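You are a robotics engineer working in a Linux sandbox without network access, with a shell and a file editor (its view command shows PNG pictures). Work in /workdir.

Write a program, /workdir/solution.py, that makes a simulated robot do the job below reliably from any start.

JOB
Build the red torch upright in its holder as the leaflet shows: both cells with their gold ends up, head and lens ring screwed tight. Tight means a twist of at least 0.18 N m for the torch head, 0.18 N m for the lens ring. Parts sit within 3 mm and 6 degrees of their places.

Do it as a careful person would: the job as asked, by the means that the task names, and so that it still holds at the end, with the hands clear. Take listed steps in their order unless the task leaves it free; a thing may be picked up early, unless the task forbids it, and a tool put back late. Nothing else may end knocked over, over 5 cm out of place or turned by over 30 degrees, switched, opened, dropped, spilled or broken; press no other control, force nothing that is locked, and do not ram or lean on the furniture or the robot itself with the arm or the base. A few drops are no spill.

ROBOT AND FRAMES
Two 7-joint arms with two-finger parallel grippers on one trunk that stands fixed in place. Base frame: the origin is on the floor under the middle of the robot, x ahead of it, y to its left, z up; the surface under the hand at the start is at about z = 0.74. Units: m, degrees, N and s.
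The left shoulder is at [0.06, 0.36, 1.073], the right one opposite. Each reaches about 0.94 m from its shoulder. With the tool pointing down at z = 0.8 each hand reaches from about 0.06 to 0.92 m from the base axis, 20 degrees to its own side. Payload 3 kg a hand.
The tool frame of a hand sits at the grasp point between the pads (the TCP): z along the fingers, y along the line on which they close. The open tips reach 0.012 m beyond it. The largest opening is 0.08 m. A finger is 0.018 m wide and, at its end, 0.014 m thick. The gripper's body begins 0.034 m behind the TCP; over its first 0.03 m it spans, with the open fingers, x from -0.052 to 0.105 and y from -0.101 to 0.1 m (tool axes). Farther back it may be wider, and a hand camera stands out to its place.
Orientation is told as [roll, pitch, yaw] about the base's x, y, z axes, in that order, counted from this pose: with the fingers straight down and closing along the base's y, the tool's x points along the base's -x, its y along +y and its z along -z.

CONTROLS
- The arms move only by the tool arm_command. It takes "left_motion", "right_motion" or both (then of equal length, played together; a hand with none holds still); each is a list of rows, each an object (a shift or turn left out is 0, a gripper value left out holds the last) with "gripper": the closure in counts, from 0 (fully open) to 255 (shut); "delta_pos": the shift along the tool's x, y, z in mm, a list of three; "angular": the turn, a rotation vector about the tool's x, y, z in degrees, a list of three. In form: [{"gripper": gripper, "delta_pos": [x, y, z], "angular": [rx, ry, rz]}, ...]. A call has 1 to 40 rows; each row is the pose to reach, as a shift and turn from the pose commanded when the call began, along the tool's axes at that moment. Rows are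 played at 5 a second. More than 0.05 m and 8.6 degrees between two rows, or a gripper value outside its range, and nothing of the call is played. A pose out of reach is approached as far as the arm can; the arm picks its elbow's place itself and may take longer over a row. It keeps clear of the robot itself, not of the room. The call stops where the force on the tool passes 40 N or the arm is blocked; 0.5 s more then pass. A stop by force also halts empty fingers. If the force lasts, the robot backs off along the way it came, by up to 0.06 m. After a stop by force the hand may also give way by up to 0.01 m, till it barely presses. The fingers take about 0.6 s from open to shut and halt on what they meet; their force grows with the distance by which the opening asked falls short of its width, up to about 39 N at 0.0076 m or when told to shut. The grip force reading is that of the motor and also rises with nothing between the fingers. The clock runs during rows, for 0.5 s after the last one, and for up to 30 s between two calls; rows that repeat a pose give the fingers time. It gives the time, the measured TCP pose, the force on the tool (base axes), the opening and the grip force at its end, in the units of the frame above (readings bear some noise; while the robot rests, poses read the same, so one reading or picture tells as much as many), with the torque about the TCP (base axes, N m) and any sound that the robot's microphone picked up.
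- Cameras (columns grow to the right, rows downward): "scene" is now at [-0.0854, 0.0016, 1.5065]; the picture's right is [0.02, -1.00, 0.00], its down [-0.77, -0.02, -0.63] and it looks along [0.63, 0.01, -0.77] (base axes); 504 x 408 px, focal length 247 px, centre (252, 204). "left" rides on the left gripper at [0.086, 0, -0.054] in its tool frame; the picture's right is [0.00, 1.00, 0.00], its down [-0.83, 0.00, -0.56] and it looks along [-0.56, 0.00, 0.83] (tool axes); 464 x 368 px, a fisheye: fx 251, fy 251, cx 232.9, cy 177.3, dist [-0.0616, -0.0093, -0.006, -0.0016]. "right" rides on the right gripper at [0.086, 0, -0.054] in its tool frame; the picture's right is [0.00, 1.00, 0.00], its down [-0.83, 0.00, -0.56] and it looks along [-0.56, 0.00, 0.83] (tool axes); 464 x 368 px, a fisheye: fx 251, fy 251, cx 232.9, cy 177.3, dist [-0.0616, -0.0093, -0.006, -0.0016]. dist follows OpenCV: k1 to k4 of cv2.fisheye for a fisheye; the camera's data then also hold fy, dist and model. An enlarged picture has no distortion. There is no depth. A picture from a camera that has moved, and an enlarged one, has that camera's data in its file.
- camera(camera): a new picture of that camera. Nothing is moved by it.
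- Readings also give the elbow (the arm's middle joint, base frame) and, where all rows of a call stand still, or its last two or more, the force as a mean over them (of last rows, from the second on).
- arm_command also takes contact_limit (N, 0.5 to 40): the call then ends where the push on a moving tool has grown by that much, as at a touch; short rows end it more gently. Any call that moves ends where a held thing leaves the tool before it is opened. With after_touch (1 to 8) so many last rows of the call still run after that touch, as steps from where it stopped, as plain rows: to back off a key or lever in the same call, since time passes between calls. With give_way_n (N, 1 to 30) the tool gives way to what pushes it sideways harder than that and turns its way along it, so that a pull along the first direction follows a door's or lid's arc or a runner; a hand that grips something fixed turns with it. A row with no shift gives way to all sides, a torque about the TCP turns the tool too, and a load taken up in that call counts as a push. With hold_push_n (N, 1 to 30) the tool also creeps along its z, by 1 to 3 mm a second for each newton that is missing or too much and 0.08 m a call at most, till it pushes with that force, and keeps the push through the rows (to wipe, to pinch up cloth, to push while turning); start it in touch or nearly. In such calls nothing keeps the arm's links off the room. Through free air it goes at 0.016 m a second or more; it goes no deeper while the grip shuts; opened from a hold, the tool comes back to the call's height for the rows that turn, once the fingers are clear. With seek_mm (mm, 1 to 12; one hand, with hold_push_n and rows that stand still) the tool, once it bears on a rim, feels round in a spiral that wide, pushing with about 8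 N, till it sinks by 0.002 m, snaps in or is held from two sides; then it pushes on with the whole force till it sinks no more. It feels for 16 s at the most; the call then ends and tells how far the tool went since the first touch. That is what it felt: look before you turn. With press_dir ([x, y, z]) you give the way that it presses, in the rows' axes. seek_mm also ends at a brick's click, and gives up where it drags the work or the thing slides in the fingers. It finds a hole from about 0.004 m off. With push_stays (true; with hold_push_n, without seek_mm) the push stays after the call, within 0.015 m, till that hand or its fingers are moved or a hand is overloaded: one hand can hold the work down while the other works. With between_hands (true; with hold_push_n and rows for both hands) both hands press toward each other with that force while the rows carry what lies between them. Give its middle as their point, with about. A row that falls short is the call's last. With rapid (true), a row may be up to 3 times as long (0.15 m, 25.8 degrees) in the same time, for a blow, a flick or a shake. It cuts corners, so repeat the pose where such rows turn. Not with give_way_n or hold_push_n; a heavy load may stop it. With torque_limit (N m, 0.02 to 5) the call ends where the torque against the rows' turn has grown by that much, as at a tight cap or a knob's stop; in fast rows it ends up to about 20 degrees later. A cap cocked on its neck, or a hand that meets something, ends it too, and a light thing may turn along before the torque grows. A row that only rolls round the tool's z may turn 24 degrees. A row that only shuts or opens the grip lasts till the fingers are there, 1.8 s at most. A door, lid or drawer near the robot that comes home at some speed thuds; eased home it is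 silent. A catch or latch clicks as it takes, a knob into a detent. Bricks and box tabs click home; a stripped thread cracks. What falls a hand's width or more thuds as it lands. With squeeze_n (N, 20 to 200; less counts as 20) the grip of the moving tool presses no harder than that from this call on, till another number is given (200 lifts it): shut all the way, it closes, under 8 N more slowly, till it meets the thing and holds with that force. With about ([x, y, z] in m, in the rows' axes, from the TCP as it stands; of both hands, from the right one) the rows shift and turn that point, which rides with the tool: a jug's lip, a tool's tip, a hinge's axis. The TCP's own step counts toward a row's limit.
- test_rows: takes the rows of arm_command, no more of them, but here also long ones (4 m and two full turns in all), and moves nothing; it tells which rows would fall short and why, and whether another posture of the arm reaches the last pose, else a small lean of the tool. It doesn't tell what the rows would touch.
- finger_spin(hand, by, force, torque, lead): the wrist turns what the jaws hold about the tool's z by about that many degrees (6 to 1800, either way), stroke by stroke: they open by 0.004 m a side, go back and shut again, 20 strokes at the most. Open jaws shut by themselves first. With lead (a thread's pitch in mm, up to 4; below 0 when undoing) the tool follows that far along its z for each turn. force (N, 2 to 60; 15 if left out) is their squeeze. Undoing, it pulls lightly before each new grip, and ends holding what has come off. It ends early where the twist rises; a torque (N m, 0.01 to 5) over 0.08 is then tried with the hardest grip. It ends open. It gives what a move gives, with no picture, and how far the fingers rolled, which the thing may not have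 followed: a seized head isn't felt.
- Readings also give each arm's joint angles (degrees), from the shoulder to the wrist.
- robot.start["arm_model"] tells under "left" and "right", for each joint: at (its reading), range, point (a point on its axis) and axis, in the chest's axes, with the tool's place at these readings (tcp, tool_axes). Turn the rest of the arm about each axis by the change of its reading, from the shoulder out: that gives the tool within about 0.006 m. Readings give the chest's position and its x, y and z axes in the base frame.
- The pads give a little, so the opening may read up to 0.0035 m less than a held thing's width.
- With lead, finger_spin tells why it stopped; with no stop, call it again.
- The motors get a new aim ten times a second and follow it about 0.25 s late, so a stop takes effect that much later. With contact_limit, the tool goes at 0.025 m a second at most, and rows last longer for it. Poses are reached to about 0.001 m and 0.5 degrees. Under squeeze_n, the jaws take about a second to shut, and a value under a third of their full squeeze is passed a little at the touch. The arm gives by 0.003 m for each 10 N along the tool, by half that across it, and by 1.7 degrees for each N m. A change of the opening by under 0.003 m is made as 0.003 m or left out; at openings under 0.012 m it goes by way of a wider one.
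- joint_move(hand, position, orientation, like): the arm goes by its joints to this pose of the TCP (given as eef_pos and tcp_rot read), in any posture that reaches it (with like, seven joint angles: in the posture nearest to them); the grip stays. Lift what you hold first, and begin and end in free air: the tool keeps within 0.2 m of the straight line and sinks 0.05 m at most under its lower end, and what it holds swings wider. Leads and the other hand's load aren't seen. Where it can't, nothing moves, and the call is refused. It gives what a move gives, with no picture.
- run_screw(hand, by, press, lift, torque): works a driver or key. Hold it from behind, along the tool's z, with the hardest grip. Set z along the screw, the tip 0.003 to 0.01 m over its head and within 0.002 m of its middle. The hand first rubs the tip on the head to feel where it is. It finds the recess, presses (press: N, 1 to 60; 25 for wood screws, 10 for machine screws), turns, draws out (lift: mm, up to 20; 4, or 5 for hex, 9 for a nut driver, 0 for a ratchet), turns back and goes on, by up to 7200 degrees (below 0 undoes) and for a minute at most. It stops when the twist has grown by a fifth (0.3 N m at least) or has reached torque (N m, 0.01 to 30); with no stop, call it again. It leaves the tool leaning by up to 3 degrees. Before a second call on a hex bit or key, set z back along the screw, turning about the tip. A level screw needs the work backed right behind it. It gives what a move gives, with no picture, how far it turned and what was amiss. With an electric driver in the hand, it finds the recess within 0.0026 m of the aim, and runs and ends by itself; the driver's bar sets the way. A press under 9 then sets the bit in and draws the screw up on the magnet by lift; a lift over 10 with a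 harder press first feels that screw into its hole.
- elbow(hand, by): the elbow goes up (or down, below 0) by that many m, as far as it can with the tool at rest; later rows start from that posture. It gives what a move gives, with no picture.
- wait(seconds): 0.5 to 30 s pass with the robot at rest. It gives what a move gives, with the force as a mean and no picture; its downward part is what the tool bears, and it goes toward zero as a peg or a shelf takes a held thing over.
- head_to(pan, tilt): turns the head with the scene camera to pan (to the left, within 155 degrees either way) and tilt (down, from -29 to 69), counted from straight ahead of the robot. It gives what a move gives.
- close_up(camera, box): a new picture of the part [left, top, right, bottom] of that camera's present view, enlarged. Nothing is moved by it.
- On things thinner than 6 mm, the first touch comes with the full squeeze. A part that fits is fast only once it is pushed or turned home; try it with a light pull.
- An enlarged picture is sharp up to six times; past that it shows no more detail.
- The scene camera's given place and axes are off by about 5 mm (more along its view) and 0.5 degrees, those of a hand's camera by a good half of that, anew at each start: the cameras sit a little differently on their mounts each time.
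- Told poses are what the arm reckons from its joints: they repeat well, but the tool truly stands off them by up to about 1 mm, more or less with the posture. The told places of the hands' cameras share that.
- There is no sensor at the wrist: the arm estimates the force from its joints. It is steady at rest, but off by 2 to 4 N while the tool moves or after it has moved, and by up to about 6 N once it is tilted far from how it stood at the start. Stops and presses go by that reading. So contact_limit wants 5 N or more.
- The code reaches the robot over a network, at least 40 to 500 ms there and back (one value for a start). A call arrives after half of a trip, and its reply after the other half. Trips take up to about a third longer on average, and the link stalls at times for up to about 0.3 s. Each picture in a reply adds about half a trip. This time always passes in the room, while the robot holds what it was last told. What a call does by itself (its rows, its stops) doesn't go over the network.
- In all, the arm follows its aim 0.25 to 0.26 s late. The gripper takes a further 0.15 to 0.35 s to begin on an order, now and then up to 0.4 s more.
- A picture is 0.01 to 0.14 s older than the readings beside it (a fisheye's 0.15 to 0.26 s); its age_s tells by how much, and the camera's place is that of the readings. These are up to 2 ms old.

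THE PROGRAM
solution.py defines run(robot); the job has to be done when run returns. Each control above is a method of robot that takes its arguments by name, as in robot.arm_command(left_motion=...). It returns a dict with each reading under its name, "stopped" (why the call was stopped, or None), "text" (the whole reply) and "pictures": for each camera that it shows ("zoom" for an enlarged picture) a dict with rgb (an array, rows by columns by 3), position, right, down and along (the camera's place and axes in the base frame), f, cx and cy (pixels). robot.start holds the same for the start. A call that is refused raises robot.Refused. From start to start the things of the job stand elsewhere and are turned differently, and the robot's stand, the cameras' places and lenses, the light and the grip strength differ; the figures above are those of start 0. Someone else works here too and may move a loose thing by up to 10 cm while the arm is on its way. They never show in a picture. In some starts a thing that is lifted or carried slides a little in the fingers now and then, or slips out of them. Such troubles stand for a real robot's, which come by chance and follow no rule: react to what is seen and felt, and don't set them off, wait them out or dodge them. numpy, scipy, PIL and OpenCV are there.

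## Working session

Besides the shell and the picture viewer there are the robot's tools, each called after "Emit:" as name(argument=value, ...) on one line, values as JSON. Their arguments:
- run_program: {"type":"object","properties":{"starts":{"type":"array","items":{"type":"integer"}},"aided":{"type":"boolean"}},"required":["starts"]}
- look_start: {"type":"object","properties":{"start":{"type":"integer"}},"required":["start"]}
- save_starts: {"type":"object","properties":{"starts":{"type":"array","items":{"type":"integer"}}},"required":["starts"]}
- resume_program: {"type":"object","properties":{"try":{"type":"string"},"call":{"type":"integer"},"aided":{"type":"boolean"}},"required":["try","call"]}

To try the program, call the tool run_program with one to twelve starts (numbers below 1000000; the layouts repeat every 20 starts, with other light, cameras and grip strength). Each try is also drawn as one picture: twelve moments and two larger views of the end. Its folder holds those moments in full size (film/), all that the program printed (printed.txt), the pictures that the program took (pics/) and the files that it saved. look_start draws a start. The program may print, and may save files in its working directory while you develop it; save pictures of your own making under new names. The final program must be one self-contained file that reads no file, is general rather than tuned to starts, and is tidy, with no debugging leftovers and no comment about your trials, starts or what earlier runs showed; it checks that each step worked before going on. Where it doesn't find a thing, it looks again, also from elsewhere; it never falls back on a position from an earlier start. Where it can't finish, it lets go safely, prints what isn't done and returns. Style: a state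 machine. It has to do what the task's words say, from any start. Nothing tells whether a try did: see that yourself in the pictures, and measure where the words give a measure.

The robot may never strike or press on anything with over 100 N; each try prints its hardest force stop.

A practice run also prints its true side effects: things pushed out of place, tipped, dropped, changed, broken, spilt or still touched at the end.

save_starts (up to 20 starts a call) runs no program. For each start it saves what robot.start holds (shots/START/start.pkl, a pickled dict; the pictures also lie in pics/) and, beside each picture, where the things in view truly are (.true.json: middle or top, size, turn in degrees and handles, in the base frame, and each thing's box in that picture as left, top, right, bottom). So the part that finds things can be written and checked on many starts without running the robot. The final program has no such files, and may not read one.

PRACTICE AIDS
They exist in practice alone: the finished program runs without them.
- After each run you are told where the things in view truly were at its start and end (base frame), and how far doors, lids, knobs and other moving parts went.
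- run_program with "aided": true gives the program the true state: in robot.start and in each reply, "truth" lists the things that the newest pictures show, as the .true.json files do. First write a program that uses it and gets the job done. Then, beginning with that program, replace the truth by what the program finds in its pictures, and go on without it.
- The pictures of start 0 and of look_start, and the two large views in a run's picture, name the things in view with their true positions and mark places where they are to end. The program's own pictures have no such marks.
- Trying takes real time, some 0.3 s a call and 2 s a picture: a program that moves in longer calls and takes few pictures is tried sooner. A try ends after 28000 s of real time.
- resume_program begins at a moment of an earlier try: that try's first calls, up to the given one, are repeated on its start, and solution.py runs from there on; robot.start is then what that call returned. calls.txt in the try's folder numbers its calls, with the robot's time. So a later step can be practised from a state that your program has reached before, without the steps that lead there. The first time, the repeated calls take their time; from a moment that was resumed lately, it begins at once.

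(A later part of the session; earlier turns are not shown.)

```bash
cd /workdir && cat src/a_model.py src/b_vision.py
```

```text
"""Builds the red torch upright in its holder, as a state machine.

Lengths are in metres and angles in degrees, in the robot's base frame, unless a name says otherwise.
"""
from copy import copy
from dataclasses import dataclass, field, replace
from enum import Enum, auto
from functools import lru_cache
from itertools import islice, product

import cv2
import numpy as np
from scipy.spatial.transform import Rotation

MM = 0.001
AHEAD, LEFT, UP = np.eye(3)
TABLE_Z = 0.74


# ---------------------------------------------------------------------------------------------
# Geometry
# ---------------------------------------------------------------------------------------------

def unit(v):
    return v / (np.linalg.norm(v, axis=-1, keepdims=True) + 1e-12)


def square_to(v, axis):
    """The direction of that part of v which is square to a unit axis."""
    return unit(v - v @ axis * axis)


def turn(rotvec):
    """Rotation matrix of a rotation vector in radians."""
    return cv2.Rodrigues(np.asarray(rotvec, float))[0]


def about_z(degrees):
    return turn(np.radians(degrees) * UP)


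def wrap(angle, period=360.0):
    return (angle + period / 2) % period - period / 2


def bearing(v):
    return np.degrees(np.arctan2(v[1], v[0]))


def score(item):
    """The key of pairs that begin with a rating."""
    return item[0]


@dataclass
class Pose:
    """A rigid frame. For a part: the middle of its underside, with z along its axis."""
    at: np.ndarray
    axes: np.ndarray = field(default_factory=lambda: np.eye(3))

    @property
    def axis(self):
        return self.axes[:, 2]

    def __call__(self, points):
        return np.asarray(points) @ self.axes.T + self.at

    def __mul__(self, other):
        return Pose(self(other.at), self.axes @ other.axes)

    def inverse(self):
        return Pose(-self.at @ self.axes, self.axes.T)

    @property
    def lean(self):
        """The angle of its axis from upright, in whole degrees."""
        return int(round(np.degrees(np.arccos(np.clip(self.axis[2], -1, 1)))))

    def along(self, height):
        return self.at + height * self.axis


def least_squares(residuals, x, scale, sigma, steps=3):
    """Robust Gauss-Newton fit; sigma is the spread of a prior that draws x toward zero."""
    x = np.array(x, float)
    for _ in range(steps):
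        r = residuals(x)
        jacobian = np.array([(residuals(x + 1e-6 * e) - r) / 1e-6 for e in np.eye(len(x))]).T
        weighted = jacobian / ((1 + (r / scale) ** 2) ** 2 * scale ** 2)[:, None]
        x -= np.linalg.solve(weighted.T @ jacobian + np.diag(sigma ** -2.0), weighted.T @ r + x / sigma ** 2)
    return x


# ---------------------------------------------------------------------------------------------
# The things of the job
# ---------------------------------------------------------------------------------------------

TABLE, RED, GOLD, BLUE, BLACK, LIGHT, CHROME, MIRROR = range(8)
NOTHING = -1


class Shape:
    """A turned part. Its profile lists (radius mm, height mm, colour up to the next point)."""

    def __init__(self, name, profile, waist=0, heel=None, surround=5 * MM, dim_within=2 * MM):
        self.name = name
        self.waist = waist * MM                 # the height on it at which it is taken when it lies
        self.heel = (heel or waist) * MM        # another such height, at its lower end
        self.surround = surround                # how far out from its outline the table shows
        self.dim_within = dim_within            # edges within this radius are too faint to be of use
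        self.points = np.array([p[:2] for p in profile], float) * MM
        self.colours = np.array([p[2] for p in profile[:-1]])
        self.radius, self.height = self.points.max(axis=0)
        leans = np.radians(np.arange(181))
        self.rise = ((self.points - [0, self.height / 2]) @ [np.sin(leans), -np.cos(leans)]).max(axis=0)
        self.rests = sorted({self.settles(lean) for lean in range(181)})

    def settles(self, lean):
        """The lean from upright at which it comes to rest from a given one; rise is its middle's height."""
        lower = min((lean, max(lean - 1, 0), min(lean + 1, 180)), key=self.rise.__getitem__)
        return lean if lower == lean else self.settles(lower)

    @lru_cache(maxsize=None)
    def width(self, height):
        return 2 * (1 - self.cast(AHEAD + height * UP, -AHEAD[None])[0][0])

    def resting(self, spot, lean, heading=0.0):
        """Its pose with the middle above a spot of the table, leaning toward a heading."""
        axes = about_z(heading) @ turn(np.radians(lean) * LEFT)
        return Pose(np.r_[spot[:2], TABLE_Z + self.rise[lean]] - self.height / 2 * axes[:, 2], axes)

    def settled(self, pose):
        """The pose in which it comes to rest when it is let go on the table."""
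        lean, heading = pose.lean, bearing(pose.axis)
        rest = self.settles(lean)
        roll = np.radians(self.rise[lean:rest].sum() - self.rise[rest:lean].sum())
        return self.resting(pose.along(self.height / 2) + roll * about_z(heading) @ AHEAD, rest, heading)

    @lru_cache(maxsize=None)
    def hull(self):
        """Points on the outside, for outlines and clearances."""
        a = np.linspace(0, 2 * np.pi, 16, endpoint=False)
        return np.vstack([np.c_[r * np.cos(a), r * np.sin(a), 0 * a + z] for r, z in self.points])

    def cast(self, origins, rays):
        """Distance and colour of what each ray meets first, in the part's own frame."""
        (r0, z0), (r1, z1) = self.points[:-1].T, self.points[1:].T
        o, d = np.broadcast_arrays(origins, rays)
        oz, dz = o[:, 2:], d[:, 2:]
        oo, od, dd = ((u[:, :2] * v[:, :2]).sum(1)[:, None] for u, v in ((o, o), (o, d), (d, d)))
        flat = np.abs(z1 - z0) < 1e-6
        slope = (r1 - r0) / np.where(flat, 1, z1 - z0)
        base, gain = r0 + slope * (oz - z0), slope * dz
        a, b, c = dd - gain ** 2, od - base * gain, oo - base ** 2
        with np.errstate(all='ignore'):
            t = (z0 - oz) / dz
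            r = np.sqrt(oo + 2 * od * t + dd * t * t)
            best = np.where(flat & ((r - r0) * (r - r1) <= 0), t, np.inf)
            for sign in (-1, 1):
                t = (-b + sign * np.sqrt(b * b - a * c)) / a
                z = oz + t * dz
                best = np.where(~flat & ((z - z0) * (z - z1) <= 0) & (t < best), t, best)
        distance = best.min(1)
        return distance, np.where(np.isfinite(distance), self.colours[best.argmin(1)], NOTHING)

    @lru_cache(maxsize=None)
    def template(self, slant):
        """Surface points, their colours and surrounding points, seen from +x at that angle to the axis."""
        s, c = np.sin(np.radians(slant)), np.cos(np.radians(slant))
        toward, across, side = np.array([s, 0, c]), np.array([c, 0, -s]), np.array([0.0, 1, 0])
        step = self.radius / 14
        half = np.hypot(self.radius, self.height / 2) + self.surround + 2 * step
        u, v = np.meshgrid(*[np.arange(-int(half / step), int(half / step) + 1) * step] * 2)
        plane = self.height / 2 * UP + u.reshape(-1, 1) * across + v.reshape(-1, 1) * side
        distance, colour = self.cast(plane + toward, -toward)
        outside = (colour == NOTHING).reshape(u.shape).astype(np.uint8)
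        away = cv2.distanceTransform(outside, cv2.DIST_L2, 5).ravel() * step
        pick = np.random.default_rng(0).permutation
        on = pick(np.flatnonzero((colour != NOTHING) & (colour != MIRROR)))[:110]
        around = pick(np.flatnonzero(np.abs(away - self.surround) < step * 0.7))[:40]
        return plane[on] + toward * (1 - distance[on, None]), colour[on], plane[around]

    def edges(self, eye, dim_too=False):
        """The colour borders and outlines that show from eye."""
        points, tangents = [], []
        for r, z in self.points[self.points[:, 0] > (2 * MM if dim_too else self.dim_within)]:
            a = np.linspace(0, 2 * np.pi, int(r * 3600), endpoint=False)
            points.append(np.c_[r * np.cos(a), r * np.sin(a), np.full(len(a), z)])
            tangents.append(np.c_[-np.sin(a), np.cos(a), 0 * a])
        for (r0, z0), (r1, z1) in zip(self.points[:-1], self.points[1:]):
            if abs(z1 - z0) < 3 * MM:
                continue
            cosine = (r0 + (r1 - r0) / (z1 - z0) * (eye[2] - z0)) / (np.hypot(*eye[:2]) + 1e-9)
            for sign in (-1, 1) if abs(cosine) < 1 else ():
                a = np.arctan2(eye[1], eye[0]) + sign * np.arccos(cosine)
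                ends = [[r * np.cos(a), r * np.sin(a), z] for r, z in ((r0, z0), (r1, z1))]
                line, tangent = along_line(*ends, 2 * MM)
                points.append(line)
                tangents.append(tangent)
        points, tangents = np.vstack(points), np.vstack(tangents)
        normals = unit(np.cross(points - eye, tangents))
        reach = np.linalg.norm(points - eye, axis=1)
        near = [self.cast(eye, unit(points + s * 0.03 * MM * normals - eye)) for s in (-1, 1)]
        wide = [self.cast(eye, unit(points + s * 0.4 * MM * normals - eye))[1] for s in (-1, 1)]
        slack = 1.5 * MM / np.maximum(np.linalg.norm(np.cross(unit(points - eye), tangents), axis=1), 0.1)
        keep = (np.abs(np.minimum(near[0][0], near[1][0]) - reach) < slack) & (near[0][1] != near[1][1])
        keep &= (near[0][1] == wide[0]) & (near[1][1] == wide[1])
        sides = np.c_[wide[0], wide[1]]
        sides[sides == MIRROR] = NOTHING
        keep &= sides.max(1) != NOTHING
        return Edges(points, tangents, sides)[keep]


@dataclass
class Edges:
    """Points on edges; sides holds the colours before and after each, along (line of sight x tangent)."""
    points: np.ndarray
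    tangents: np.ndarray
    sides: np.ndarray

    def __getitem__(self, which):
        return Edges(self.points[which], self.tangents[which], self.sides[which])

    def __add__(self, other):
        return Edges(*(np.vstack(pair) for pair in zip(vars(self).values(), vars(other).values())))


class Barrel(Shape):
    """A turned part on a hexagonal foot. Two flats of the foot face along x."""

    def edges(self, eye, dim_too=False):
        turned = super().edges(eye, dim_too)
        turned = turned[(turned.points[:, 2] > 27 * MM) | (turned.sides.min(1) != NOTHING)]
        flats = [about_z(a)[:, 0] for a in range(0, 360, 60)]
        low, high = 1 * MM * UP, 25 * MM * UP
        lines = []
        for flat, following in zip(flats, flats[1:] + flats[:1]):
            facing = eye @ flat > FOOT_APOTHEM
            first, last = (FOOT_APOTHEM / np.cos(np.pi / 6) * about_z(a) @ flat for a in (-30, 30))
            for start, end, other in ((first + low, last + low, eye[2] < 0), (first + high, last + high, eye[2] > 0),
                                      (last + low, last + high, eye @ following > FOOT_APOTHEM)):
                if facing != other:
                    lines.append(along_line(start, end, 1 * MM))
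        points, tangents = (np.vstack(part) for part in zip(*lines))
        outward = (np.cross(points - eye, tangents) * (points - (low + high) / 2)).sum(1) > 0
        foot = Edges(points, tangents, np.where(outward[:, None], [BLACK, NOTHING], [NOTHING, BLACK]))
        return turned + foot[~np.isin(self.cast(eye, unit(points - eye))[1], (RED, LIGHT))]


def along_line(start, end, spacing):
    """Evenly spaced points between two ends, and the line's direction at each."""
    start, end = np.array(start, float), np.array(end, float)
    count = max(1, int(np.linalg.norm(end - start) / spacing))
    share = np.arange(1, count + 1)[:, None] / (count + 1)
    return start + share * (end - start), np.tile(unit(end - start), (count, 1))


PLAY = 12.5 * MM
FOOT_APOTHEM = 17.5 * MM
BARREL = Barrel('barrel', [(0, 0, BLACK), (18.3, 0, BLACK), (18.3, 26, BLACK), (16.4, 26, RED), (16.4, 126, RED),
                           (15.9, 126, MIRROR), (15.9, 135.3, LIGHT), (15.2, 136, LIGHT), (14.3, 136, LIGHT),
                           (13.6, 135.3, BLACK), (13.6, 28, BLACK), (0, 28, None)], waist=105, heel=45)
CELL = Shape('cell', [(0, 0, BLUE), (12.9, 0, BLUE), (13, 34, GOLD), (13, 47.5, GOLD),
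                      (12, 48.5, GOLD), (10.5, 48.7, LIGHT), (3, 48.7, LIGHT), (3, 50, LIGHT), (0, 50, None)],
             waist=40, heel=9)
LAMP = Shape('lamp insert', [(0, 0, GOLD), (12, 0, GOLD), (13, 1, GOLD), (13, 7, GOLD), (15.3, 7, GOLD),
                             (15.3, 16.3, GOLD), (14.5, 17, GOLD), (9, 17, LIGHT), (9, 18, LIGHT), (2.5, 18, MIRROR),
                             (2.5, 20, MIRROR), (0, 20, None)], waist=12)
HEAD = Shape('head', [(13, 20, RED), (16.5, 20, RED), (16.5, 0, RED), (19.2, 0, RED), (19.2, 20, RED), (25, 33, RED),
                      (25, 44, RED), (24, 44, MIRROR), (24, 50.3, LIGHT), (23.3, 51, LIGHT), (22.2, 51, LIGHT),
                      (21.4, 50.2, RED), (21.4, 33, RED), (13, 22, RED), (13, 20, None)], waist=39, heel=9)
CUP = Shape('mirror cup', [(5.5, 0, LIGHT), (9, 0, CHROME), (20.7, 19, CHROME), (20.7, 28, CHROME), (23.5, 28, CHROME),
                           (23.5, 36, LIGHT), (21, 36, LIGHT), (19.5, 19, LIGHT), (5.5, 1, LIGHT), (5.5, 0, None)],
            waist=32, dim_within=6 * MM)
RING = Shape('lens ring', [(24.7, 0, BLACK), (27.6, 0, BLACK), (27.6, 18, BLACK), (21, 18, BLACK), (21, 15, BLACK),
                           (24.7, 15, BLACK), (24.7, 0, None)], waist=9, dim_within=25 * MM)
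HOLDER = Shape('holder', [(42, 0, BLUE), (42, 10, BLUE), (26.5, 10, LIGHT), (26.5, 34, LIGHT), (18.8, 34, MIRROR),
                          (18.8, 10, MIRROR), (0, 10, None)], surround=30 * MM)


@dataclass(eq=False)
class Thing:
    shape: Shape
    pose: Pose

    @property
    def middle(self):
        return self.pose.along(self.shape.height / 2)

    @property
    def hull(self):
        return self.pose(self.shape.hull())

    @property
    def upright(self):
        return self.pose.lean < 25

    @property
    def lying(self):
        return 25 <= self.pose.lean < 150

    def skew(self, stance):
        """How far closing fingers turn it on the table, until they have it by its sides or by its ends."""
        return wrap(stance.yaw - bearing(self.pose.axis), 90) if self.lying else 0.0

    def opening(self, stance):
        """The opening at which the fingers go down on both sides of it."""
        askew = np.radians(abs(wrap(stance.yaw - bearing(self.pose.axis), 180))) if self.lying else 0.0
        across = (self.shape.width(self.shape.waist) + 0.024 * np.sin(askew)) / np.cos(askew)
        return min(across, 2 * np.abs((self.hull - stance.at) @ stance.pose.axes[:, 1]).max()) + PLAY

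    def held_in(self, stance):
        """Its pose in the tool's frame once the fingers have closed on it."""
        held = replace(stance, yaw=stance.yaw - self.skew(stance)).pose.inverse() * self.pose
        return Pose(held.at * [1, 0, 1], held.axes)

    def is_part_of(self, other):
        """Whether its middle lies so close to the other thing that the two can't both be there."""
        half = max(other.shape.height / 2 - other.shape.radius, 0)
< truncated lines 320-431 >
...t(self, points):
        d = (points - self.eye) @ self.camera.axes
        if self.lens is None:
            return self.middle + self.focal * d[..., :2] / np.maximum(d[..., 2:], MM)
        r = np.linalg.norm(d[..., :2], axis=-1, keepdims=True) + 1e-12
        angle = np.minimum(np.arctan2(r, d[..., 2:]), 1.3)
        angle = angle * np.polyval([*self.lens[::-1], 1], angle ** 2)
        return self.middle + self.focal * angle * d[..., :2] / r

    def sample(self, layer, pixels):
        column, row = np.moveaxis(np.clip(np.rint(pixels), 0, self.size - 1).astype(int), -1, 0)
        return layer[row, column]

    def shows(self, pixels):
        inside = ((pixels > 1) & (pixels < self.size - 2)).all(axis=-1)
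        if self.lens is not None:
            inside &= np.linalg.norm(pixels - self.middle, axis=-1) < 0.92 * self.focal[0]
        return inside & (self.sample(self.hidden, pixels) == 0)

    def outline(self, points, grow=0):
        """Mask of the pixels that the convex hull of the points covers."""
        mask = np.zeros_like(self.hidden)
        hull = cv2.convexHull(np.clip(np.rint(self.project(points)), -5000, 5000).astype(np.int32))
        cv2.fillConvexPoly(mask, hull, 1)
        return cv2.polylines(mask, [hull], True, 1, 2 * grow + 1)

    def lacks(self, thing):
        """Whether the picture shows bare table where the thing was."""
        rays = unit(thing.middle + box(*[(-1, 1)] * 3, 0.34) * thing.shape.radius - self.eye)
        colours = thing.shape.cast(thing.pose.inverse()(self.eye), rays @ thing.pose.axes)[1]
        pixels = self.project(self.eye + rays[(colours != NOTHING) & (colours < CHROME)])
        pixels = pixels[self.shows(pixels)]
        return len(pixels) > 20 and self.sample(self.shares, pixels)[:, TABLE].mean() > 0.75

    def match(self, shape, middles, axes, on_table=True):
        """How well the shape fits the picture at each middle and axis (0 to 1), and how much of it is in view."""
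        toward = unit(self.eye - middles)
        cosine = (toward * axes).sum(1)
        slants = (np.rint(np.degrees(np.arccos(np.clip(cosine, -1, 1))) / 6) * 6).astype(int)
        first = unit(toward - cosine[:, None] * axes + 1e-9)
        frames = np.stack([first, np.cross(axes, first), axes], axis=1)
        fit, seen = np.zeros((2, len(middles)))
        for slant in np.unique(slants):
            which = slants == slant
            on, colours, around = shape.template(slant)
            pixels = self.project((np.vstack([on, around]) - shape.height / 2 * UP) @ frames[which]
                                  + middles[which, None])
            shown = self.shows(pixels)
            shares = self.sample(self.shares, pixels) * shown[..., None]
            body, rim = np.arange(len(on)), np.arange(len(on), pixels.shape[1])
            parts = [(body[colours == c], c) for c in np.unique(colours)]
            weights = np.array([shown[:, points].sum(1) for points, _ in parts])
            means = np.array([shares[:, points, c].sum(1) for points, c in parts]) / np.maximum(weights, 1)
            inside = np.exp((np.sqrt(weights) * np.log(0.03 + means)).sum(0) / np.maximum(np.sqrt(weights).sum(0), 1))
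            clear = (shares[:, rim, TABLE].sum(1) + 1) / (shown[:, rim].sum(1) + 2)
            fit[which], seen[which] = inside * (clear if on_table else 1), shown.mean(1)
        return fit, seen


def match(views, shape, middles, axes):
    """The fit of a shape over all views that show most of it; 0 where none does."""
    fits, seen = np.moveaxis([view.match(shape, middles, axes) for view in views], 1, 0)
    weights = ramp(seen, 0.5, 0.9)
    mean = (fits * weights).sum(0) / np.maximum(weights.sum(0), 1)
    return (mean + (fits * weights).max(0)) / 2


def search(views, shape, spots, leans=(0,), headings=range(0, 360, 30)):
    """The best places of a shape among the spots, at each of the leans; the best first."""
    found = []
    for lean in leans:
        middles = spots + shape.rise[lean] * UP
        busy = np.zeros(len(spots), bool)
        for view in views:
            wall = middles + 0.8 * shape.radius * unit((view.eye - middles) * [1, 1, 0])
            for pixels in (view.project(middles), view.project(wall)):
                busy |= view.shows(pixels) & (view.sample(view.shares, pixels)[:, TABLE] < 0.5)
        middles, turns = middles[busy], headings if lean % 180 else [0]
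        fits = np.array([match(views, shape, middles, np.tile(shape.resting(UP, lean, heading).axis, (len(middles), 1)))
                         for heading in turns])
        while fits.size and fits.max() > 0.15:
            heading, best = np.unravel_index(fits.argmax(), fits.shape)
            found.append((fits.max(), shape.resting(middles[best], lean, turns[heading])))
            fits[:, np.linalg.norm(middles - middles[best], axis=1) < 25 * MM] = 0
    return sorted(found, key=score, reverse=True)


def likeness(sides, rise):
    """How well the rise of the cues across each edge point suits the colours that belong at its sides."""
    known, rows = sides != NOTHING, np.arange(len(sides))
    into = [sign * rise[:, rows, sides[:, i]] for i, sign in enumerate((-1, 1))]
    return sum(known[:, i] * ramp(np.where(sides[:, i] == CHROME, np.abs(into[i]), into[i]), 0.05, 0.4)
               for i in range(2)) / known.sum(1)


def best_shifts(view, edges, pose, shifts, count=1):
    """The shifted poses, well apart, at which the edges find the most of the right contrast; with that contrast."""
    points = pose(edges.points)
    across = 0.8 * MM * unit(np.cross(points - view.eye, edges.tangents @ pose.axes.T))
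    before, after = (view.project(points + s * across + shifts[:, None]) for s in (-1, 1))
    rise = view.sample(view.cues, after) - view.sample(view.cues, before)
    contrast = (likeness(edges.sides, rise) * view.shows(after)).mean(1)
    best = []
    for _ in range(count):
        shift = shifts[contrast.argmax()]
        best.append((contrast.max(), Pose(pose.at + shift, pose.axes)))
        contrast[np.linalg.norm(shifts - shift, axis=1) < 3.5 * MM] = 0
    return best


def plane(first, second, reach, spacing=MM):
    """A square lattice of shifts along two directions."""
    steps = np.arange(-round(reach / spacing), round(reach / spacing) + 1) * spacing
    return (steps[:, None, None] * first + steps[:, None] * second).reshape(-1, 3)


def find_edges(view, edges, pose, reach):
    """Looks up to reach pixels across each edge point; gives the pixels, the normals and which were found."""
    points, tangents = pose(edges.points), edges.tangents @ pose.axes.T
    pixels = view.project(points)
    normals = unit(view.project(points + 0.1 * MM * unit(np.cross(points - view.eye, tangents))) - pixels)
    offsets = np.arange(-np.ceil(reach) - 3, np.ceil(reach) + 3.1, 0.5)
    line = (pixels + offsets[:, None, None] * normals).astype(np.float32)
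    colours = cv2.remap(view.image, line[..., 0], line[..., 1], cv2.INTER_LINEAR, borderMode=cv2.BORDER_REPLICATE)
    cues = edge_cues(colours)
    likely = likeness(edges.sides, cues[10:] - cues[:-10])
    slope = np.linalg.norm(colours[6:-2] - colours[2:-6], axis=-1)
    before, here, after = slope[:-2], slope[1:-1], slope[2:]
    offsets = offsets[5:-5]
    merit = (here >= before) & (here > after) & (here > 0.06) & (likely > 0.3)
    merit = merit * likely * np.sqrt(here) * np.exp(-0.5 * (offsets[:, None] / reach) ** 2)
    best = merit.argmax(0), np.arange(len(points))
    bend = np.minimum(before[best] - 2 * here[best] + after[best], -1e-6)
    offset = offsets[best[0]] + 0.5 * np.clip(0.5 * (before[best] - after[best]) / bend, -1, 1)
    return pixels + offset[:, None] * normals, normals, (merit[best] > 0) & view.shows(pixels)


def fit_pose(view, edges_from, pose, frame, sigma, reaches=(1.5, 0.8, 0.5)):
    """Moves a pose onto the edges in the picture, by shifts and turns in frame with the given spreads.

    Gives the share of its edge points in view that then lie on an edge, and the new pose.
    """
    start = frame.inverse() * pose
    per_mm = view.focal[0] * MM / np.linalg.norm(pose.at - view.eye)

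    def moved(x):
        return frame * Pose(x[:3], turn(x[3:])) * start

    def misses(x):
        return ((view.project(moved(x)(edges.points)) - pixels) * normals).sum(1)[found]

    x = np.zeros(6)
    for reach in reaches:
        edges = edges_from(moved(x).inverse()(view.eye))
        pixels, normals, found = find_edges(view, edges, moved(x), max(reach * per_mm, 2))
        x = least_squares(misses, x, max(0.4 * reach * per_mm, 1), sigma)
    in_view = view.shows(view.project(moved(x)(edges.points))).sum()
    return (np.abs(misses(x)) < max(0.5 * per_mm, 1.2)).sum() / max(in_view, 50), moved(x)


def fit_resting(view, shape, pose):
    """Fits a part that rests on the table close to the pose, at about the same lean."""
    sigma, reaches = np.array([3 * MM, 3 * MM, 0.01 * MM, 1e-4, 1e-4, 1e-4]), (1.5, 0.8, 0.5)
    if 3 < pose.lean < 177:
        propped = 4 if shape is BARREL else 1
        sigma[2:], reaches = (propped * MM, propped * 0.04, propped * 0.04, 0.2), (3.0, 2.0) + reaches
    elif shape is BARREL:
        sigma[2:], reaches = (MM, 0.01, 0.01, 0.2), (3.0,) + reaches
    return fit_pose(view, shape.edges, pose, Pose(pose.along(shape.height / 2)), sigma, reaches)


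def fit_on_table(view, shape, pose, reach):
    """Fits a part that rests on the table within reach of the pose; a standing barrel may be turned any way."""
    edges = shape.edges(pose.inverse()(view.eye))
    starts = [start for _, start in best_shifts(view, edges, pose, plane(AHEAD, LEFT, reach), 2)]
    if shape is BARREL and not 3 < pose.lean < 177:
        starts = [starts[0] * Pose(np.zeros(3), about_z(a)) for a in range(0, 60, 15)]
    return max((fit_resting(view, shape, start) for start in starts), key=score)


def identify(view, thing):
    """Fits a part near its place in whichever of its rests suits the close picture best; its own wins a tie."""
    shape, guesses = thing.shape, [(0, thing.pose)]
    shifts = plane(AHEAD, LEFT, shape.height / 8 + 12 * MM, 1.5 * MM)
    for lean in shape.rests:
        poses = [shape.resting(thing.middle, lean, bearing(thing.pose.axis) + heading)
                 for heading in range(0, 360, 10 if lean % 180 else 360)]
        tries = [best_shifts(view, shape.edges(pose.inverse()(view.eye)), pose, shifts)[0] for pose in poses]
        guesses += sorted(tries, key=score, reverse=True)[:3] + tries[:1] * (len(tries) > 1)

    def rating(fit):
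        share, pose = fit
        colours = match([view], shape, pose.along(shape.height / 2)[None], pose.axis[None])[0]
        contrast = best_shifts(view, shape.edges(pose.inverse()(view.eye), True), pose, np.zeros((1, 3)))[0][0]
        return colours * contrast * share ** 0.5 * (1.1 if pose.axis @ thing.pose.axis > 0.8 else 1)

    return max((fit_on_table(view, shape, pose, 2 * MM) for _, pose in guesses), key=rating)


def fit_in_hand(view, shape, held):
    """Fits a part between the pads, where it can slide and swing in their plane; the pose is in the tool's frame."""
    tool = view.tool
    sigma = np.array([4 * MM, 0.7 * MM, 4 * MM, 0.005, 0.1, 0.002])
    shifts = plane(tool.axes[:, 0], tool.axis, 16 * MM)
    swung = [tool * Pose(np.zeros(3), turn(np.radians(a) * LEFT)) * held for a in range(-30, 31, 6)]
    slid = sorted((best_shifts(view, shape.edges(pose.inverse()(view.eye)), pose, shifts)[0] for pose in swung),
                  key=score)
    unmoved, *others = (fit_pose(view, shape.edges, start, tool, sigma)
                        for start in [tool * held] + [pose for _, pose in slid[-3:]])
    moved = max(others, key=score)
    share, pose = moved if moved[0] > 1.15 * unmoved[0] else unmoved
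    return share, tool.inverse() * pose


def fit_in_torch(view, step, pose):
    """Fits a part that is near its place in the torch, by those of its edges that lie above the mouth."""
    def edges_from(eye):
        edges = step.shape.edges(eye)
        return edges[edges.points[:, 2] > step.shows_from]

    top = Pose(pose.along(step.shape.height))
    sigma = np.array([2 * MM, 2 * MM, 3 * MM, 0.03, 0.03, 1e-4])
    edges = edges_from(pose.inverse()(view.eye))
    starts = [best_shifts(view, edges, Pose(pose.at + rise * UP), plane(AHEAD, LEFT, 4 * MM))[0]
              for rise in np.arange(0, 13 * MM, 2 * MM)]
    return max((fit_pose(view, edges_from, start, top, sigma) for start in (pose, max(starts, key=score)[1])),
               key=score)


def holder_edges(eye):
    """The top faces of the holder's six walls and its two bolts. Two of the walls face along x."""
    inner, top, lip, outer, half = 17.8 * MM, 34 * MM, 32 * MM, 26.1 * MM, 11.6 * MM
    wall = [([outer, -half, top], [outer, half, top]), ([inner, 0.577 * inner, lip], [inner, -0.577 * inner, lip]),
            ([outer, half, top], [21 * MM, half, top]), ([21 * MM, -half, top], [outer, -half, top])]
    lines = [along_line(about_z(a) @ start, about_z(a) @ end, 1.5 * MM) for a in range(0, 360, 60)
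             for start, end in wall]
    a = np.linspace(0, 2 * np.pi, 20, endpoint=False)
    for y in (-57 * MM, 57 * MM):
        lines.append((np.c_[4.6 * MM * np.cos(a), y + 4.6 * MM * np.sin(a), 0 * a + 6 * MM],
                      np.c_[-np.sin(a), np.cos(a), 0 * a]))
    points, tangents = (np.vstack(part) for part in zip(*lines))
    return Edges(points, tangents, np.tile([LIGHT, NOTHING], (len(points), 1)))


def fit_holder(view, guess, yaws=range(-90, 90, 6)):
    edges, shifts = holder_edges(None), plane(AHEAD, LEFT, 14 * MM)
    _, pose = max((best_shifts(view, edges, Pose(guess.at, about_z(yaw)), shifts)[0] for yaw in yaws), key=score)
    return fit_pose(view, holder_edges, pose, pose, np.array([5 * MM] * 3 + [0.01, 0.01, 0.1]))


def calibrate(views, guess):
    """The camera's mount and the holder's pose from several views of the holder, and how well they agree."""
    edges, sightings = holder_edges(None), []
    for view in views:
        share, pose = fit_holder(view, guess, bearing(guess.axes[:, 0]) + np.array([-3, 0, 3]))
        if share > 0.45:
            sightings.append((view, *find_edges(view, edges, pose, 2.5)))
            guess = Pose(np.r_[pose.at[:2], TABLE_Z], about_z(bearing(pose.axes[:, 0])))
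    if len(sightings) < 3:
        return None

    def holder(x):
        return guess * Pose(x[6:9], turn(x[9] * UP))

    def misses(x):
        result = []
        for view, pixels, normals, found in sightings:
            view.remount(x[:6])
            result.append(((view.project(holder(x)(edges.points)) - pixels) * normals).sum(1)[found])
        return np.concatenate(result)

    x = np.zeros(10)
    sigma = np.array([2 * MM] * 3 + [0.004] * 3 + [0.02, 0.02, 0.1 * MM, 0.1])
    for scale in (60, 15, 5, 2, 1):
        x = least_squares(misses, x, scale, sigma)
    return x[:6], holder(x), np.median(np.abs(misses(x)))
```

```bash
cd /workdir && sed -n 318,353p src/a_model.py; sed -n 1,80p src/b_vision.py; cat src/c_arm.py src/d_room.py
```

```text
        """Whether its middle lies so close to the other thing that the two can't both be there."""
        half = max(other.shape.height / 2 - other.shape.radius, 0)
        core = other.middle + np.linspace(-half, half, 7)[:, None] * other.pose.axis
        return np.linalg.norm((core - self.middle)[:, :2], axis=1).min() < 0.7 * (self.shape.radius + other.shape.radius)


@dataclass
class Step:
    """One step of the leaflet. Heights in the torch are those of the part's underside, above the table."""
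    shape: Shape
    grip: float                 # the grasp point's height on the part
    mouth: float                # where it meets what has been built so far
    seat: float                 # where it comes to rest
    thread: float = 0.0         # how far screwing takes it on from there
    shows_from: float = -1.0    # the height on the part from which it stays in sight

    @property
    def home(self):
        return self.seat - self.thread

    @property
    def sunk(self):
        """Whether it goes into the mouth, where the fingers can't follow."""
        return not self.thread and self.shape is not BARREL


STEPS = [Step(BARREL, grip=0.122, mouth=0.034, seat=0.010, shows_from=0.1),
         Step(CELL, grip=0.043, mouth=0.146, seat=0.038),
         Step(CELL, grip=0.043, mouth=0.146, seat=0.088),
         Step(LAMP, grip=0.019, mouth=0.146, seat=0.139, shows_from=0.006),
         Step(HEAD, grip=0.041, mouth=0.159, seat=0.1405, thread=0.0045, shows_from=0.03),
         Step(CUP, grip=0.036, mouth=0.187, seat=0.159, shows_from=0.03),
         Step(RING, grip=0.016, mouth=0.195, seat=0.1845, thread=0.0045)]
LAST_STEP = {step.shape: index for index, step in enumerate(STEPS)}
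PITCH_MM = 1.5
TIGHT_TWIST = 0.3


# ---------------------------------------------------------------------------------------------
# Seeing
# ---------------------------------------------------------------------------------------------

TABLE_TINT = np.array([0.88, 1.0, 0.86])
CELL_SIZE = 4 * MM
GRID = np.stack(np.meshgrid(np.arange(0.2, 1.1, CELL_SIZE), np.arange(-0.7, 0.85, CELL_SIZE), [TABLE_Z],
                            indexing='ij'), axis=-1)[:, :, 0]
WORK_AREA = GRID[25:190, 50:310].reshape(-1, 3)


def ramp(x, zero, one):
    return np.clip((x - zero) / (one - zero), 0, 1)


def colour_shares(image):
    """How well each pixel of a balanced image fits each of the named colours, from 0 to 1."""
    logs = np.log(image + 0.08)
    a, b, value = logs[..., 0] - logs[..., 1], logs[..., 2] - logs[..., 1], image.max(axis=-1)
    table = ramp(np.hypot(a + 0.12, b + 0.14), 0.13, 0.07) * ramp(value, 0.4, 0.55) * ramp(value, 1.55, 1.35)
    red = ramp(a, 0.15, 0.5) * ramp(b, -0.5, -0.3)
    gold = ramp(b, -0.25, -0.5) * ramp(a, -0.15, -0.05) * ramp(a, 0.5, 0.35)
    blue = ramp(b - a, 0.12, 0.3)
    black = ramp(value, 0.55, 0.38) * (1 - blue)
    light = np.maximum(ramp(a, -0.1, -0.04) * ramp(value, 0.6, 0.9), ramp(value, 1.2, 1.4)) * (1 - red) * (1 - gold)
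    return np.dstack([table, red, gold, blue, black, light, 0.3 + 0.7 * light]).astype(np.float32)


def edge_cues(image):
    """For each of the named colours, a measure that rises across an edge into that colour."""
    cues = colour_shares(image)
    cues[..., LIGHT] = 2 * image.min(axis=-1)
    cues[..., BLACK] = -np.log(image.max(axis=-1) + 0.05)
    cues[..., CHROME] = 2 * cues[..., BLACK]
    return cues


class View:
    """A picture with its camera. mount is the camera's shift and turn from where the robot says it is."""

    def __init__(self, picture, mount=np.zeros(6)):
        u, _, vt = np.linalg.svd(np.c_[picture['right'], picture['down'], picture['along']])
        self.told = Pose(np.array(picture['position'], float), u @ vt)
        self.focal = np.array([picture['f'], picture.get('fy') or picture['f']])
        self.middle = np.array([picture['cx'], picture['cy']]) - 0.5
        self.lens = picture['dist'] if picture.get('model') == 'fisheye' else None
        self.image = cv2.GaussianBlur(picture['rgb'].astype(np.float32), (0, 0), 0.8)
        self.size = np.array(self.image.shape[1::-1])
        self.hidden = np.zeros(self.image.shape[:2], np.uint8)
        self.remount(mount)

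    def remount(self, mount):
        self.camera = self.told * Pose(mount[:3], turn(mount[3:]))
        self.eye = self.camera.at

    def balance(self, table_colour):
        self.image *= (TABLE_TINT / table_colour).astype(np.float32)
        self.shares, self.cues = colour_shares(self.image), edge_cues(self.image)

    def table_colour(self):
        pixels = self.project(GRID[50:140, 100:260].reshape(-1, 3))
        return np.median(self.sample(self.image, pixels[self.shows(pixels)]), axis=0)

    def bare_table(self):
        """Mask of the open table."""
        _, labels, stats, _ = cv2.connectedComponentsWithStats((self.shares[..., TABLE] > 0.5).astype(np.uint8))
        return (labels > 0) & (stats[labels, cv2.CC_STAT_AREA] > 1500)

    def blue_cast(self):
        """How much bluer than usual the table shows at each pixel, and the mask of where it shows."""
        table = cv2.erode((self.shares[..., TABLE] > 0.5).astype(np.float32), np.ones((3, 3)))
        cast = np.log(self.image + 0.08) @ np.float32([-0.4, -0.6, 1])
        usual = cv2.GaussianBlur(cast * table, (0, 0), 20) / (cv2.GaussianBlur(table, (0, 0), 20) + 1e-6)
        return np.clip(cast - usual, -0.05, 0.05), table

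    def project(self, points):
        d = (points - self.eye) @ self.camera.axes
        if self.lens is None:


# ---------------------------------------------------------------------------------------------
# The arms
# ---------------------------------------------------------------------------------------------

FINGERS_DOWN = np.diag([-1.0, 1.0, -1.0])
FULL_GAP = 0.08
UPPER_ARM, FOREARM, FOREARM_CRANK = 0.3266, 0.3928, np.radians(12.1)
WRIST_BEHIND, WRIST_ASIDE = 0.2068, 0.088
CAMERA_TILT = np.radians(34.25)
CAMERA = Pose(np.array([0.086, 0.0, -0.054]), turn([0, -CAMERA_TILT, 0]) @ about_z(90))


@dataclass
class Stance:
    """A tool pose whose fingers close along a level line. The yaw is not wrapped, since the wrist has ends."""
    at: np.ndarray
    yaw: float = 0.0
    tilt: float = 0.0

    @property
    def pose(self):
        return Pose(np.array(self.at), about_z(self.yaw) @ turn([0, np.radians(self.tilt), 0]) @ FINGERS_DOWN)

    def shifted(self, shift):
        return Stance(self.at + shift, self.yaw, self.tilt)

    def at_height(self, z):
        return Stance(np.r_[self.at[:2], z], self.yaw, self.tilt)

    def above_table(self):
        """How far the hand keeps above the table, beyond a margin for the fingers and a larger one for the body."""
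        return self.at[2] - TABLE_Z - hand_depth(round(self.tilt))

    def toward(self, other, step=0.045, turn_step=8.0):
        """Evenly spaced stances up to and with the other one."""
        way, yaw, tilt = other.at - self.at, other.yaw - self.yaw, other.tilt - self.tilt
        count = int(max(np.linalg.norm(way) / step, np.hypot(yaw, tilt) / turn_step)) + 1
        return [Stance(self.at + way * s, self.yaw + yaw * s, self.tilt + tilt * s)
                for s in np.arange(1, count + 1) / count]


class Arm:
    """One arm with its gripper and camera. Its places are those in which its camera's pictures agree."""

    def __init__(self, robot, hand):
        self.robot, self.hand = robot, hand
        self.side = 1 if hand == 'left' else -1
        self.reply = robot.start
        self.shoulder = np.array(robot.start['chest position']) + robot.start['arm_model'][hand]['point'][0]
        self.offset = np.zeros(3)
        self.mount = np.zeros(6)
        self.table_colour = None
        self.holder = None
        self.settled = True
        self.lens = robot.start['pictures'][hand]

    def reading(self, name):
        return self.reply[f'{self.hand}_{name}']

    @property
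    def gap(self):
        return self.reading('finger_gap')

    @property
    def tool(self):
        turned = Rotation.from_euler('xyz', self.reading('tcp_rot'), degrees=True).as_matrix()
        return Pose(self.reading('eef_pos') + self.offset, turned @ FINGERS_DOWN)

    @property
    def stance(self):
        tool = self.tool
        yaw = bearing(tool.axes[:, 1]) - 90
        by_wrist = bearing(tool.at - self.shoulder) + self.side * self.reading('joint angles')[6]
        fingers = about_z(-yaw) @ tool.axis
        return Stance(tool.at, by_wrist + wrap(yaw - by_wrist), np.degrees(np.arctan2(-fingers[0], -fingers[2])))

    def forearm(self, stance):
        """The forearm's frame in this stance: at the wrist, z toward the elbow, y toward the robot's middle."""
        tool, back = stance.pose, unit(self.shoulder + 0.4 * UP - stance.at)
        for _ in range(3):
            wrist = tool.along(-WRIST_BEHIND) + WRIST_ASIDE * square_to(back, tool.axis)
            way = self.shoulder - wrist
            span = np.linalg.norm(way)
            cosine = (span ** 2 + FOREARM ** 2 - UPPER_ARM ** 2) / (2 * span * FOREARM)
            bend = np.arccos(min(cosine, 1)) + FOREARM_CRANK
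            back = np.cos(bend) * way / span + np.sin(bend) * square_to(UP, way / span)
        inboard = self.side * unit(np.cross(back, tool.axis))
        return Pose(wrist, np.c_[np.cross(inboard, back), inboard, back])

    def spare_reach(self, stance):
        """How much farther the arm could stretch, or cross the middle, in this stance; below 0 if it can't take it."""
        tool, forearm = stance.pose, self.forearm(stance)
        yaw = self.side * (stance.yaw - bearing(stance.at - self.shoulder))
        swing = wrap(self.side * bearing(forearm.axis @ tool.axes) - yaw)
        straight = -forearm.axis @ tool.axis > np.cos(np.radians(14))
        if straight or abs(swing) > 80 or not -190 < yaw + swing < 100:
            return -1.0
        across = min(self.side * tool.at[1] + 0.19, self.side * forearm.at[1] + 0.11)
        return min(0.695 - np.linalg.norm(forearm.at - self.shoulder), across)

    def within_reach(self, stance):
        """The stance, drawn toward the shoulder as far as needed."""
        for _ in range(30):
            if -1 < self.spare_reach(stance) < 0.01:
                stance = stance.shifted(0.01 * unit((self.shoulder - stance.at) * [1, 1, 0]))
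        return stance

    def rows(self, path):
        inverse = self.tool.inverse()
        steps = [inverse * stance.pose for stance in path]
        return [{'delta_pos': (step.at / MM).tolist(),
                 'angular': Rotation.from_matrix(step.axes).as_rotvec(degrees=True).tolist()} for step in steps]

    def command(self, rows, **options):
        self.reply, self.settled = self.robot.arm_command(**{f'{self.hand}_motion': rows}, **options), False
        return self.reply['stopped']

    def follow(self, path, gap=None, **options):
        """Plays a list of closely spaced stances; gives the reason if it was stopped."""
        while path:
            yaw = self.stance.yaw
            count = next((i for i, s in enumerate(path) if i == 40 or abs(s.yaw - yaw) > 160), len(path))
            rows, path = self.rows(path[:count]), path[count:]
            if gap is not None:
                rows[0]['gripper'] = counts(gap)
            if self.command(rows, **options):
                return self.reply['stopped']
        return None

    def move(self, goal, step=0.045, **options):
        return self.follow(self.stance.toward(goal, step), **options)

    def grip(self, gap, **options):
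        return self.command([{'gripper': counts(gap)}], **options)

    def view(self, picture):
        view = View(picture, self.mount)
        self.offset = (view.told * CAMERA.inverse()).at - self.reading('eef_pos')
        view.tool = self.tool
        body = [box((0.02, 0.024), (y, y + 0.02), (-0.08, -0.034)) for y in np.arange(0, 0.11, 0.02)]
        for block in finger_blocks(self.gap) + body:
            for sign in (-1, 1):
                view.hidden |= view.outline(view.tool(block * [1, sign, 1]), 3)
        if self.table_colour is None:
            self.table_colour = view.table_colour()
        view.balance(self.table_colour)
        return view

    def settle(self):
        """Lets the arm come to rest, since a picture is older than the readings beside it."""
        if not self.settled:
            self.reply, self.settled = self.robot.wait(seconds=0.5), True

    def look(self):
        self.settle()
        return self.view(self.robot.camera(camera=self.hand)['pictures'][self.hand])

    def zoom(self, points, margin):
        """An enlarged picture that takes in the points with that margin around them."""
        self.settle()
        wide = View(self.lens)
        wide.told = self.tool * CAMERA
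        wide.remount(self.mount)
        points = np.atleast_2d(points)
        pixels = wide.project(points)
        spread = (wide.focal[0] * margin / np.linalg.norm(points - wide.eye, axis=1))[:, None]
        low, high = (pixels - spread).min(0), (pixels + spread).max(0)
        half = np.clip((high - low).max() / 2, 30, 170)
        middle = np.clip((low + high) / 2, half, wide.size - half)
        reply = self.robot.close_up(camera=self.hand, box=[int(v) for v in (*(middle - half), *(middle + half))])
        return self.view(reply['pictures']['zoom'])


def counts(gap):
    return int(round(255 * np.clip(1 - gap / FULL_GAP, 0, 1)))


def box(xs, ys, zs, spacing=np.inf):
    """A lattice of points that fills a box; its corners alone if no spacing is given."""
    lines = [np.linspace(low, high, 2 + int((high - low) / spacing)) for low, high in (xs, ys, zs)]
    return np.stack(np.meshgrid(*lines), axis=-1).reshape(-1, 3)


def finger_blocks(gap, spacing=np.inf):
    """The pad and the shank of the finger on the tool's +y side."""
    inner = gap / 2
    return [box((-0.010, 0.010), (inner, inner + 0.014), (-0.008, 0.012), spacing),
            box((-0.011, 0.011), (inner + 0.006, inner + 0.021), (-0.018, -0.006), spacing),
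            box((-0.012, 0.012), (inner + 0.010, inner + 0.028), (-0.034, -0.016), spacing)]


# ---------------------------------------------------------------------------------------------
# Keeping clear
# ---------------------------------------------------------------------------------------------

LEVELS = 86
CEILING = TABLE_Z + 0.34
CROSSING = TABLE_Z + 0.24
LOAD_HEIGHT = 0.07
MARGIN = 0.018
KIT_HEIGHT = 0.09
LEAFLET_HEIGHT = 0.275


def grid_index(points):
    index = np.rint((np.asarray(points)[..., :2] - GRID[0, 0, :2]) / CELL_SIZE).astype(int)
    return tuple(np.moveaxis(np.clip(index, 0, np.array(GRID.shape[:2]) - 1), -1, 0))


def chart(views, things):
    """Heights of all that is neither table nor one of the things.

    What reaches to the back of the table is taken to rise like a leaflet; left of the table is the wall.
    """
    free, covered, blocked = np.zeros((3, *GRID.shape[:2]), bool)
    for view in views:
        pixels = view.project(GRID)
        shown, table = view.shows(pixels), view.sample(view.bare_table(), pixels)
        outlines = sum(view.outline(thing.hull, 3) for thing in things)
        explained = view.sample(outlines, pixels) > 0
        free |= shown & table
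        covered |= shown & explained
        blocked |= shown & ~table & ~explained
    for thing in things:
        spread = 0.085 if thing.shape is HOLDER else thing.shape.radius + 8 * MM
        free |= np.linalg.norm((GRID - thing.middle)[..., :2], axis=-1) < spread
    free = (free | covered & ~blocked).astype(np.uint8)
    free = cv2.morphologyEx(free, cv2.MORPH_CLOSE, np.ones((3, 3)))
    _, labels, stats, _ = cv2.connectedComponentsWithStats(cv2.morphologyEx(free, cv2.MORPH_OPEN, np.ones((5, 5))))
    free = labels == 1 + stats[1:, cv2.CC_STAT_AREA].argmax()
    _, labels = cv2.connectedComponents((~free).astype(np.uint8))
    rows = np.arange(len(free))[:, None]
    last_free = np.maximum.accumulate(np.where(free, rows, -1), axis=0)
    rise = np.isin(labels, labels[-1]) * np.minimum(2.6 * (rows - last_free) * CELL_SIZE, LEAFLET_HEIGHT - KIT_HEIGHT)
    heights = np.select([clear_plastic(views), free, last_free < 0], [KIT_HEIGHT, 0, -TABLE_Z], KIT_HEIGHT + rise)
    heights[:, np.flatnonzero(free.any(axis=0))[-1]:] = np.inf
    return heights


def clear_plastic(views):
    """Mask of the place of the lantern's globe, which shows only by the blue cast that it gives the table."""
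    total, count = np.zeros((2, *GRID.shape[:2]))
    for view in views:
        cast, table = view.blue_cast()
        for height in (0.01, 0.03, 0.05, 0.07):
            pixels = view.project(GRID + height * UP)
            weight = view.shows(pixels) * view.sample(table, pixels)
            total += weight * view.sample(cast, pixels)
            count += weight
    mean = (cv2.GaussianBlur(total, (0, 0), 3) / (cv2.GaussianBlur(count, (0, 0), 3) + 2))[grid_index(WORK_AREA)]
    return (mean.max() > 0.009) & (np.linalg.norm(GRID - WORK_AREA[mean.argmax()], axis=-1) < 0.042)


class Room:
    """The clearance at any point, from a chart of heights and the things that stand among them."""

    def __init__(self, heights, things):
        heights = heights.copy()
        blocks = [thing.hull for thing in things if thing.shape is not HOLDER]
        for holder in (thing for thing in things if thing.shape is HOLDER):
            blocks += [holder.hull[holder.hull[:, 2] > TABLE_Z + 0.02], holder.pose(HOLDER_PLATE)]
        for points in blocks:
            cells = np.rint((points[:, 1::-1] - GRID[0, 0, 1::-1]) / CELL_SIZE * 8).astype(np.int32)
            mask = cv2.fillConvexPoly(np.zeros(heights.shape, np.uint8), cv2.convexHull(cells), 1, shift=3)
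            heights = np.maximum(heights, mask * (points[:, 2].max() - TABLE_Z))
        self.space = np.empty((LEVELS, *heights.shape), np.float32)
        below = np.inf
        for level in range(LEVELS):
            open_here = (heights <= level * CELL_SIZE).astype(np.uint8)
            beside = np.maximum(cv2.distanceTransform(open_here, cv2.DIST_L2, 5) - 0.5, 0) * CELL_SIZE
            self.space[level] = below = np.minimum(beside, below + CELL_SIZE)

    def clearance(self, points):
        levels = np.clip((points[:, 2] - TABLE_Z) // CELL_SIZE, 0, LEVELS - 1).astype(int)
        return float(self.space[(levels, *grid_index(points))].min())

    def around(self, arm, stance, gap, load=None):
        """The least clearance of the hand, the forearm and a load that is given as points in the tool's frame."""
        tool, forearm = stance.pose, arm.forearm(stance)(FOREARM_BODY)
        if stance.above_table() < 0 or forearm[:, 2].min() < TABLE_Z:
            return 0.0
        points = [tool(hand_points(round(gap, 3))), forearm] + ([] if load is None else [tool(load)])
        return self.clearance(np.vstack(points))

    def route(self, arm, start, goal, gap, load=None):
        """Stances that lead to the goal over all that is in the way, like a string drawn tight.

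        The hand rises before it crosses, and a load passes over any small part, since those may have been moved.
        """
        line = [start] + start.toward(goal, 0.03)
        heights = np.maximum([stance.at[2] for stance in line], min(goal.at[2], CROSSING))
        for i, stance in enumerate(line):
            underside = np.inf if load is None else stance.at_height(heights[i]).pose(load)[:, 2].min()
            heights[i] += max(0, TABLE_Z + LOAD_HEIGHT - underside)
            while heights[i] < CEILING and self.around(arm, stance.at_height(heights[i]), gap, load) < MARGIN:
                heights[i] += 5 * MM
        for _ in range(len(line) ** 2):
            heights[1:-1] = np.maximum(heights[1:-1], (heights[:-2] + heights[2:]) / 2)
        line = [stance.at_height(z) for stance, z in zip(line, heights)]
        path = start.toward(line[0], 0.02) + line[:1] if heights[0] > start.at[2] else []
        for here, there in zip(line, line[1:]):
            path += here.toward(there)
        return path + (line[-1:] + line[-1].toward(goal, 0.02) if heights[-1] > goal.at[2] + 1e-6 else [])


HOLDER_PLATE = box((-0.05, 0.04), (-0.068, 0.068), (0, 0.010))
BALL = unit(box((-1, 1), (-1, 1), (-1, 1), 0.6))
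FOREARM_BODY = np.vstack([[0, y, z] + 0.056 * BALL for y, z in ((0, 0), (0.08, 0), (0.08, 0.06), (0.075, 0.12),
                                                                (0.05, 0.18), (0.01, 0.24), (0, 0.30))])
HAND_BODY = np.vstack([box((-0.022, 0.022), (-0.102, 0.102), (-0.10, -0.034), 0.012),
                       box((-0.052, -0.028), (-0.018, 0.018), (-0.08, -0.04), 0.012),
                       box((0.075, 0.113), (-0.016, 0.016), (-0.082, -0.044), 0.012),
                       box((0.022, 0.075), (-0.016, 0.016), (-0.10, -0.06), 0.012),
                       box((-0.04, 0.04), (-0.10, 0.10), (-0.145, -0.105), 0.02),
                       box((-0.046, 0.046), (-0.046, 0.046), (-0.27, -0.105), 0.025)])


@lru_cache(maxsize=None)
def hand_points(gap):
    finger = np.vstack(finger_blocks(gap, 0.007))
    return np.vstack([HAND_BODY, finger, finger * [1, -1, 1]])


@lru_cache(maxsize=None)
def hand_depth(tilt):
    """The least height of the grasp point above the table at this tilt."""
    tool = Stance(np.zeros(3), 0, tilt).pose
    return max(1.5 * MM - tool(hand_points(0))[:, 2].min(), 6 * MM - tool(HAND_BODY)[:, 2].min())
```

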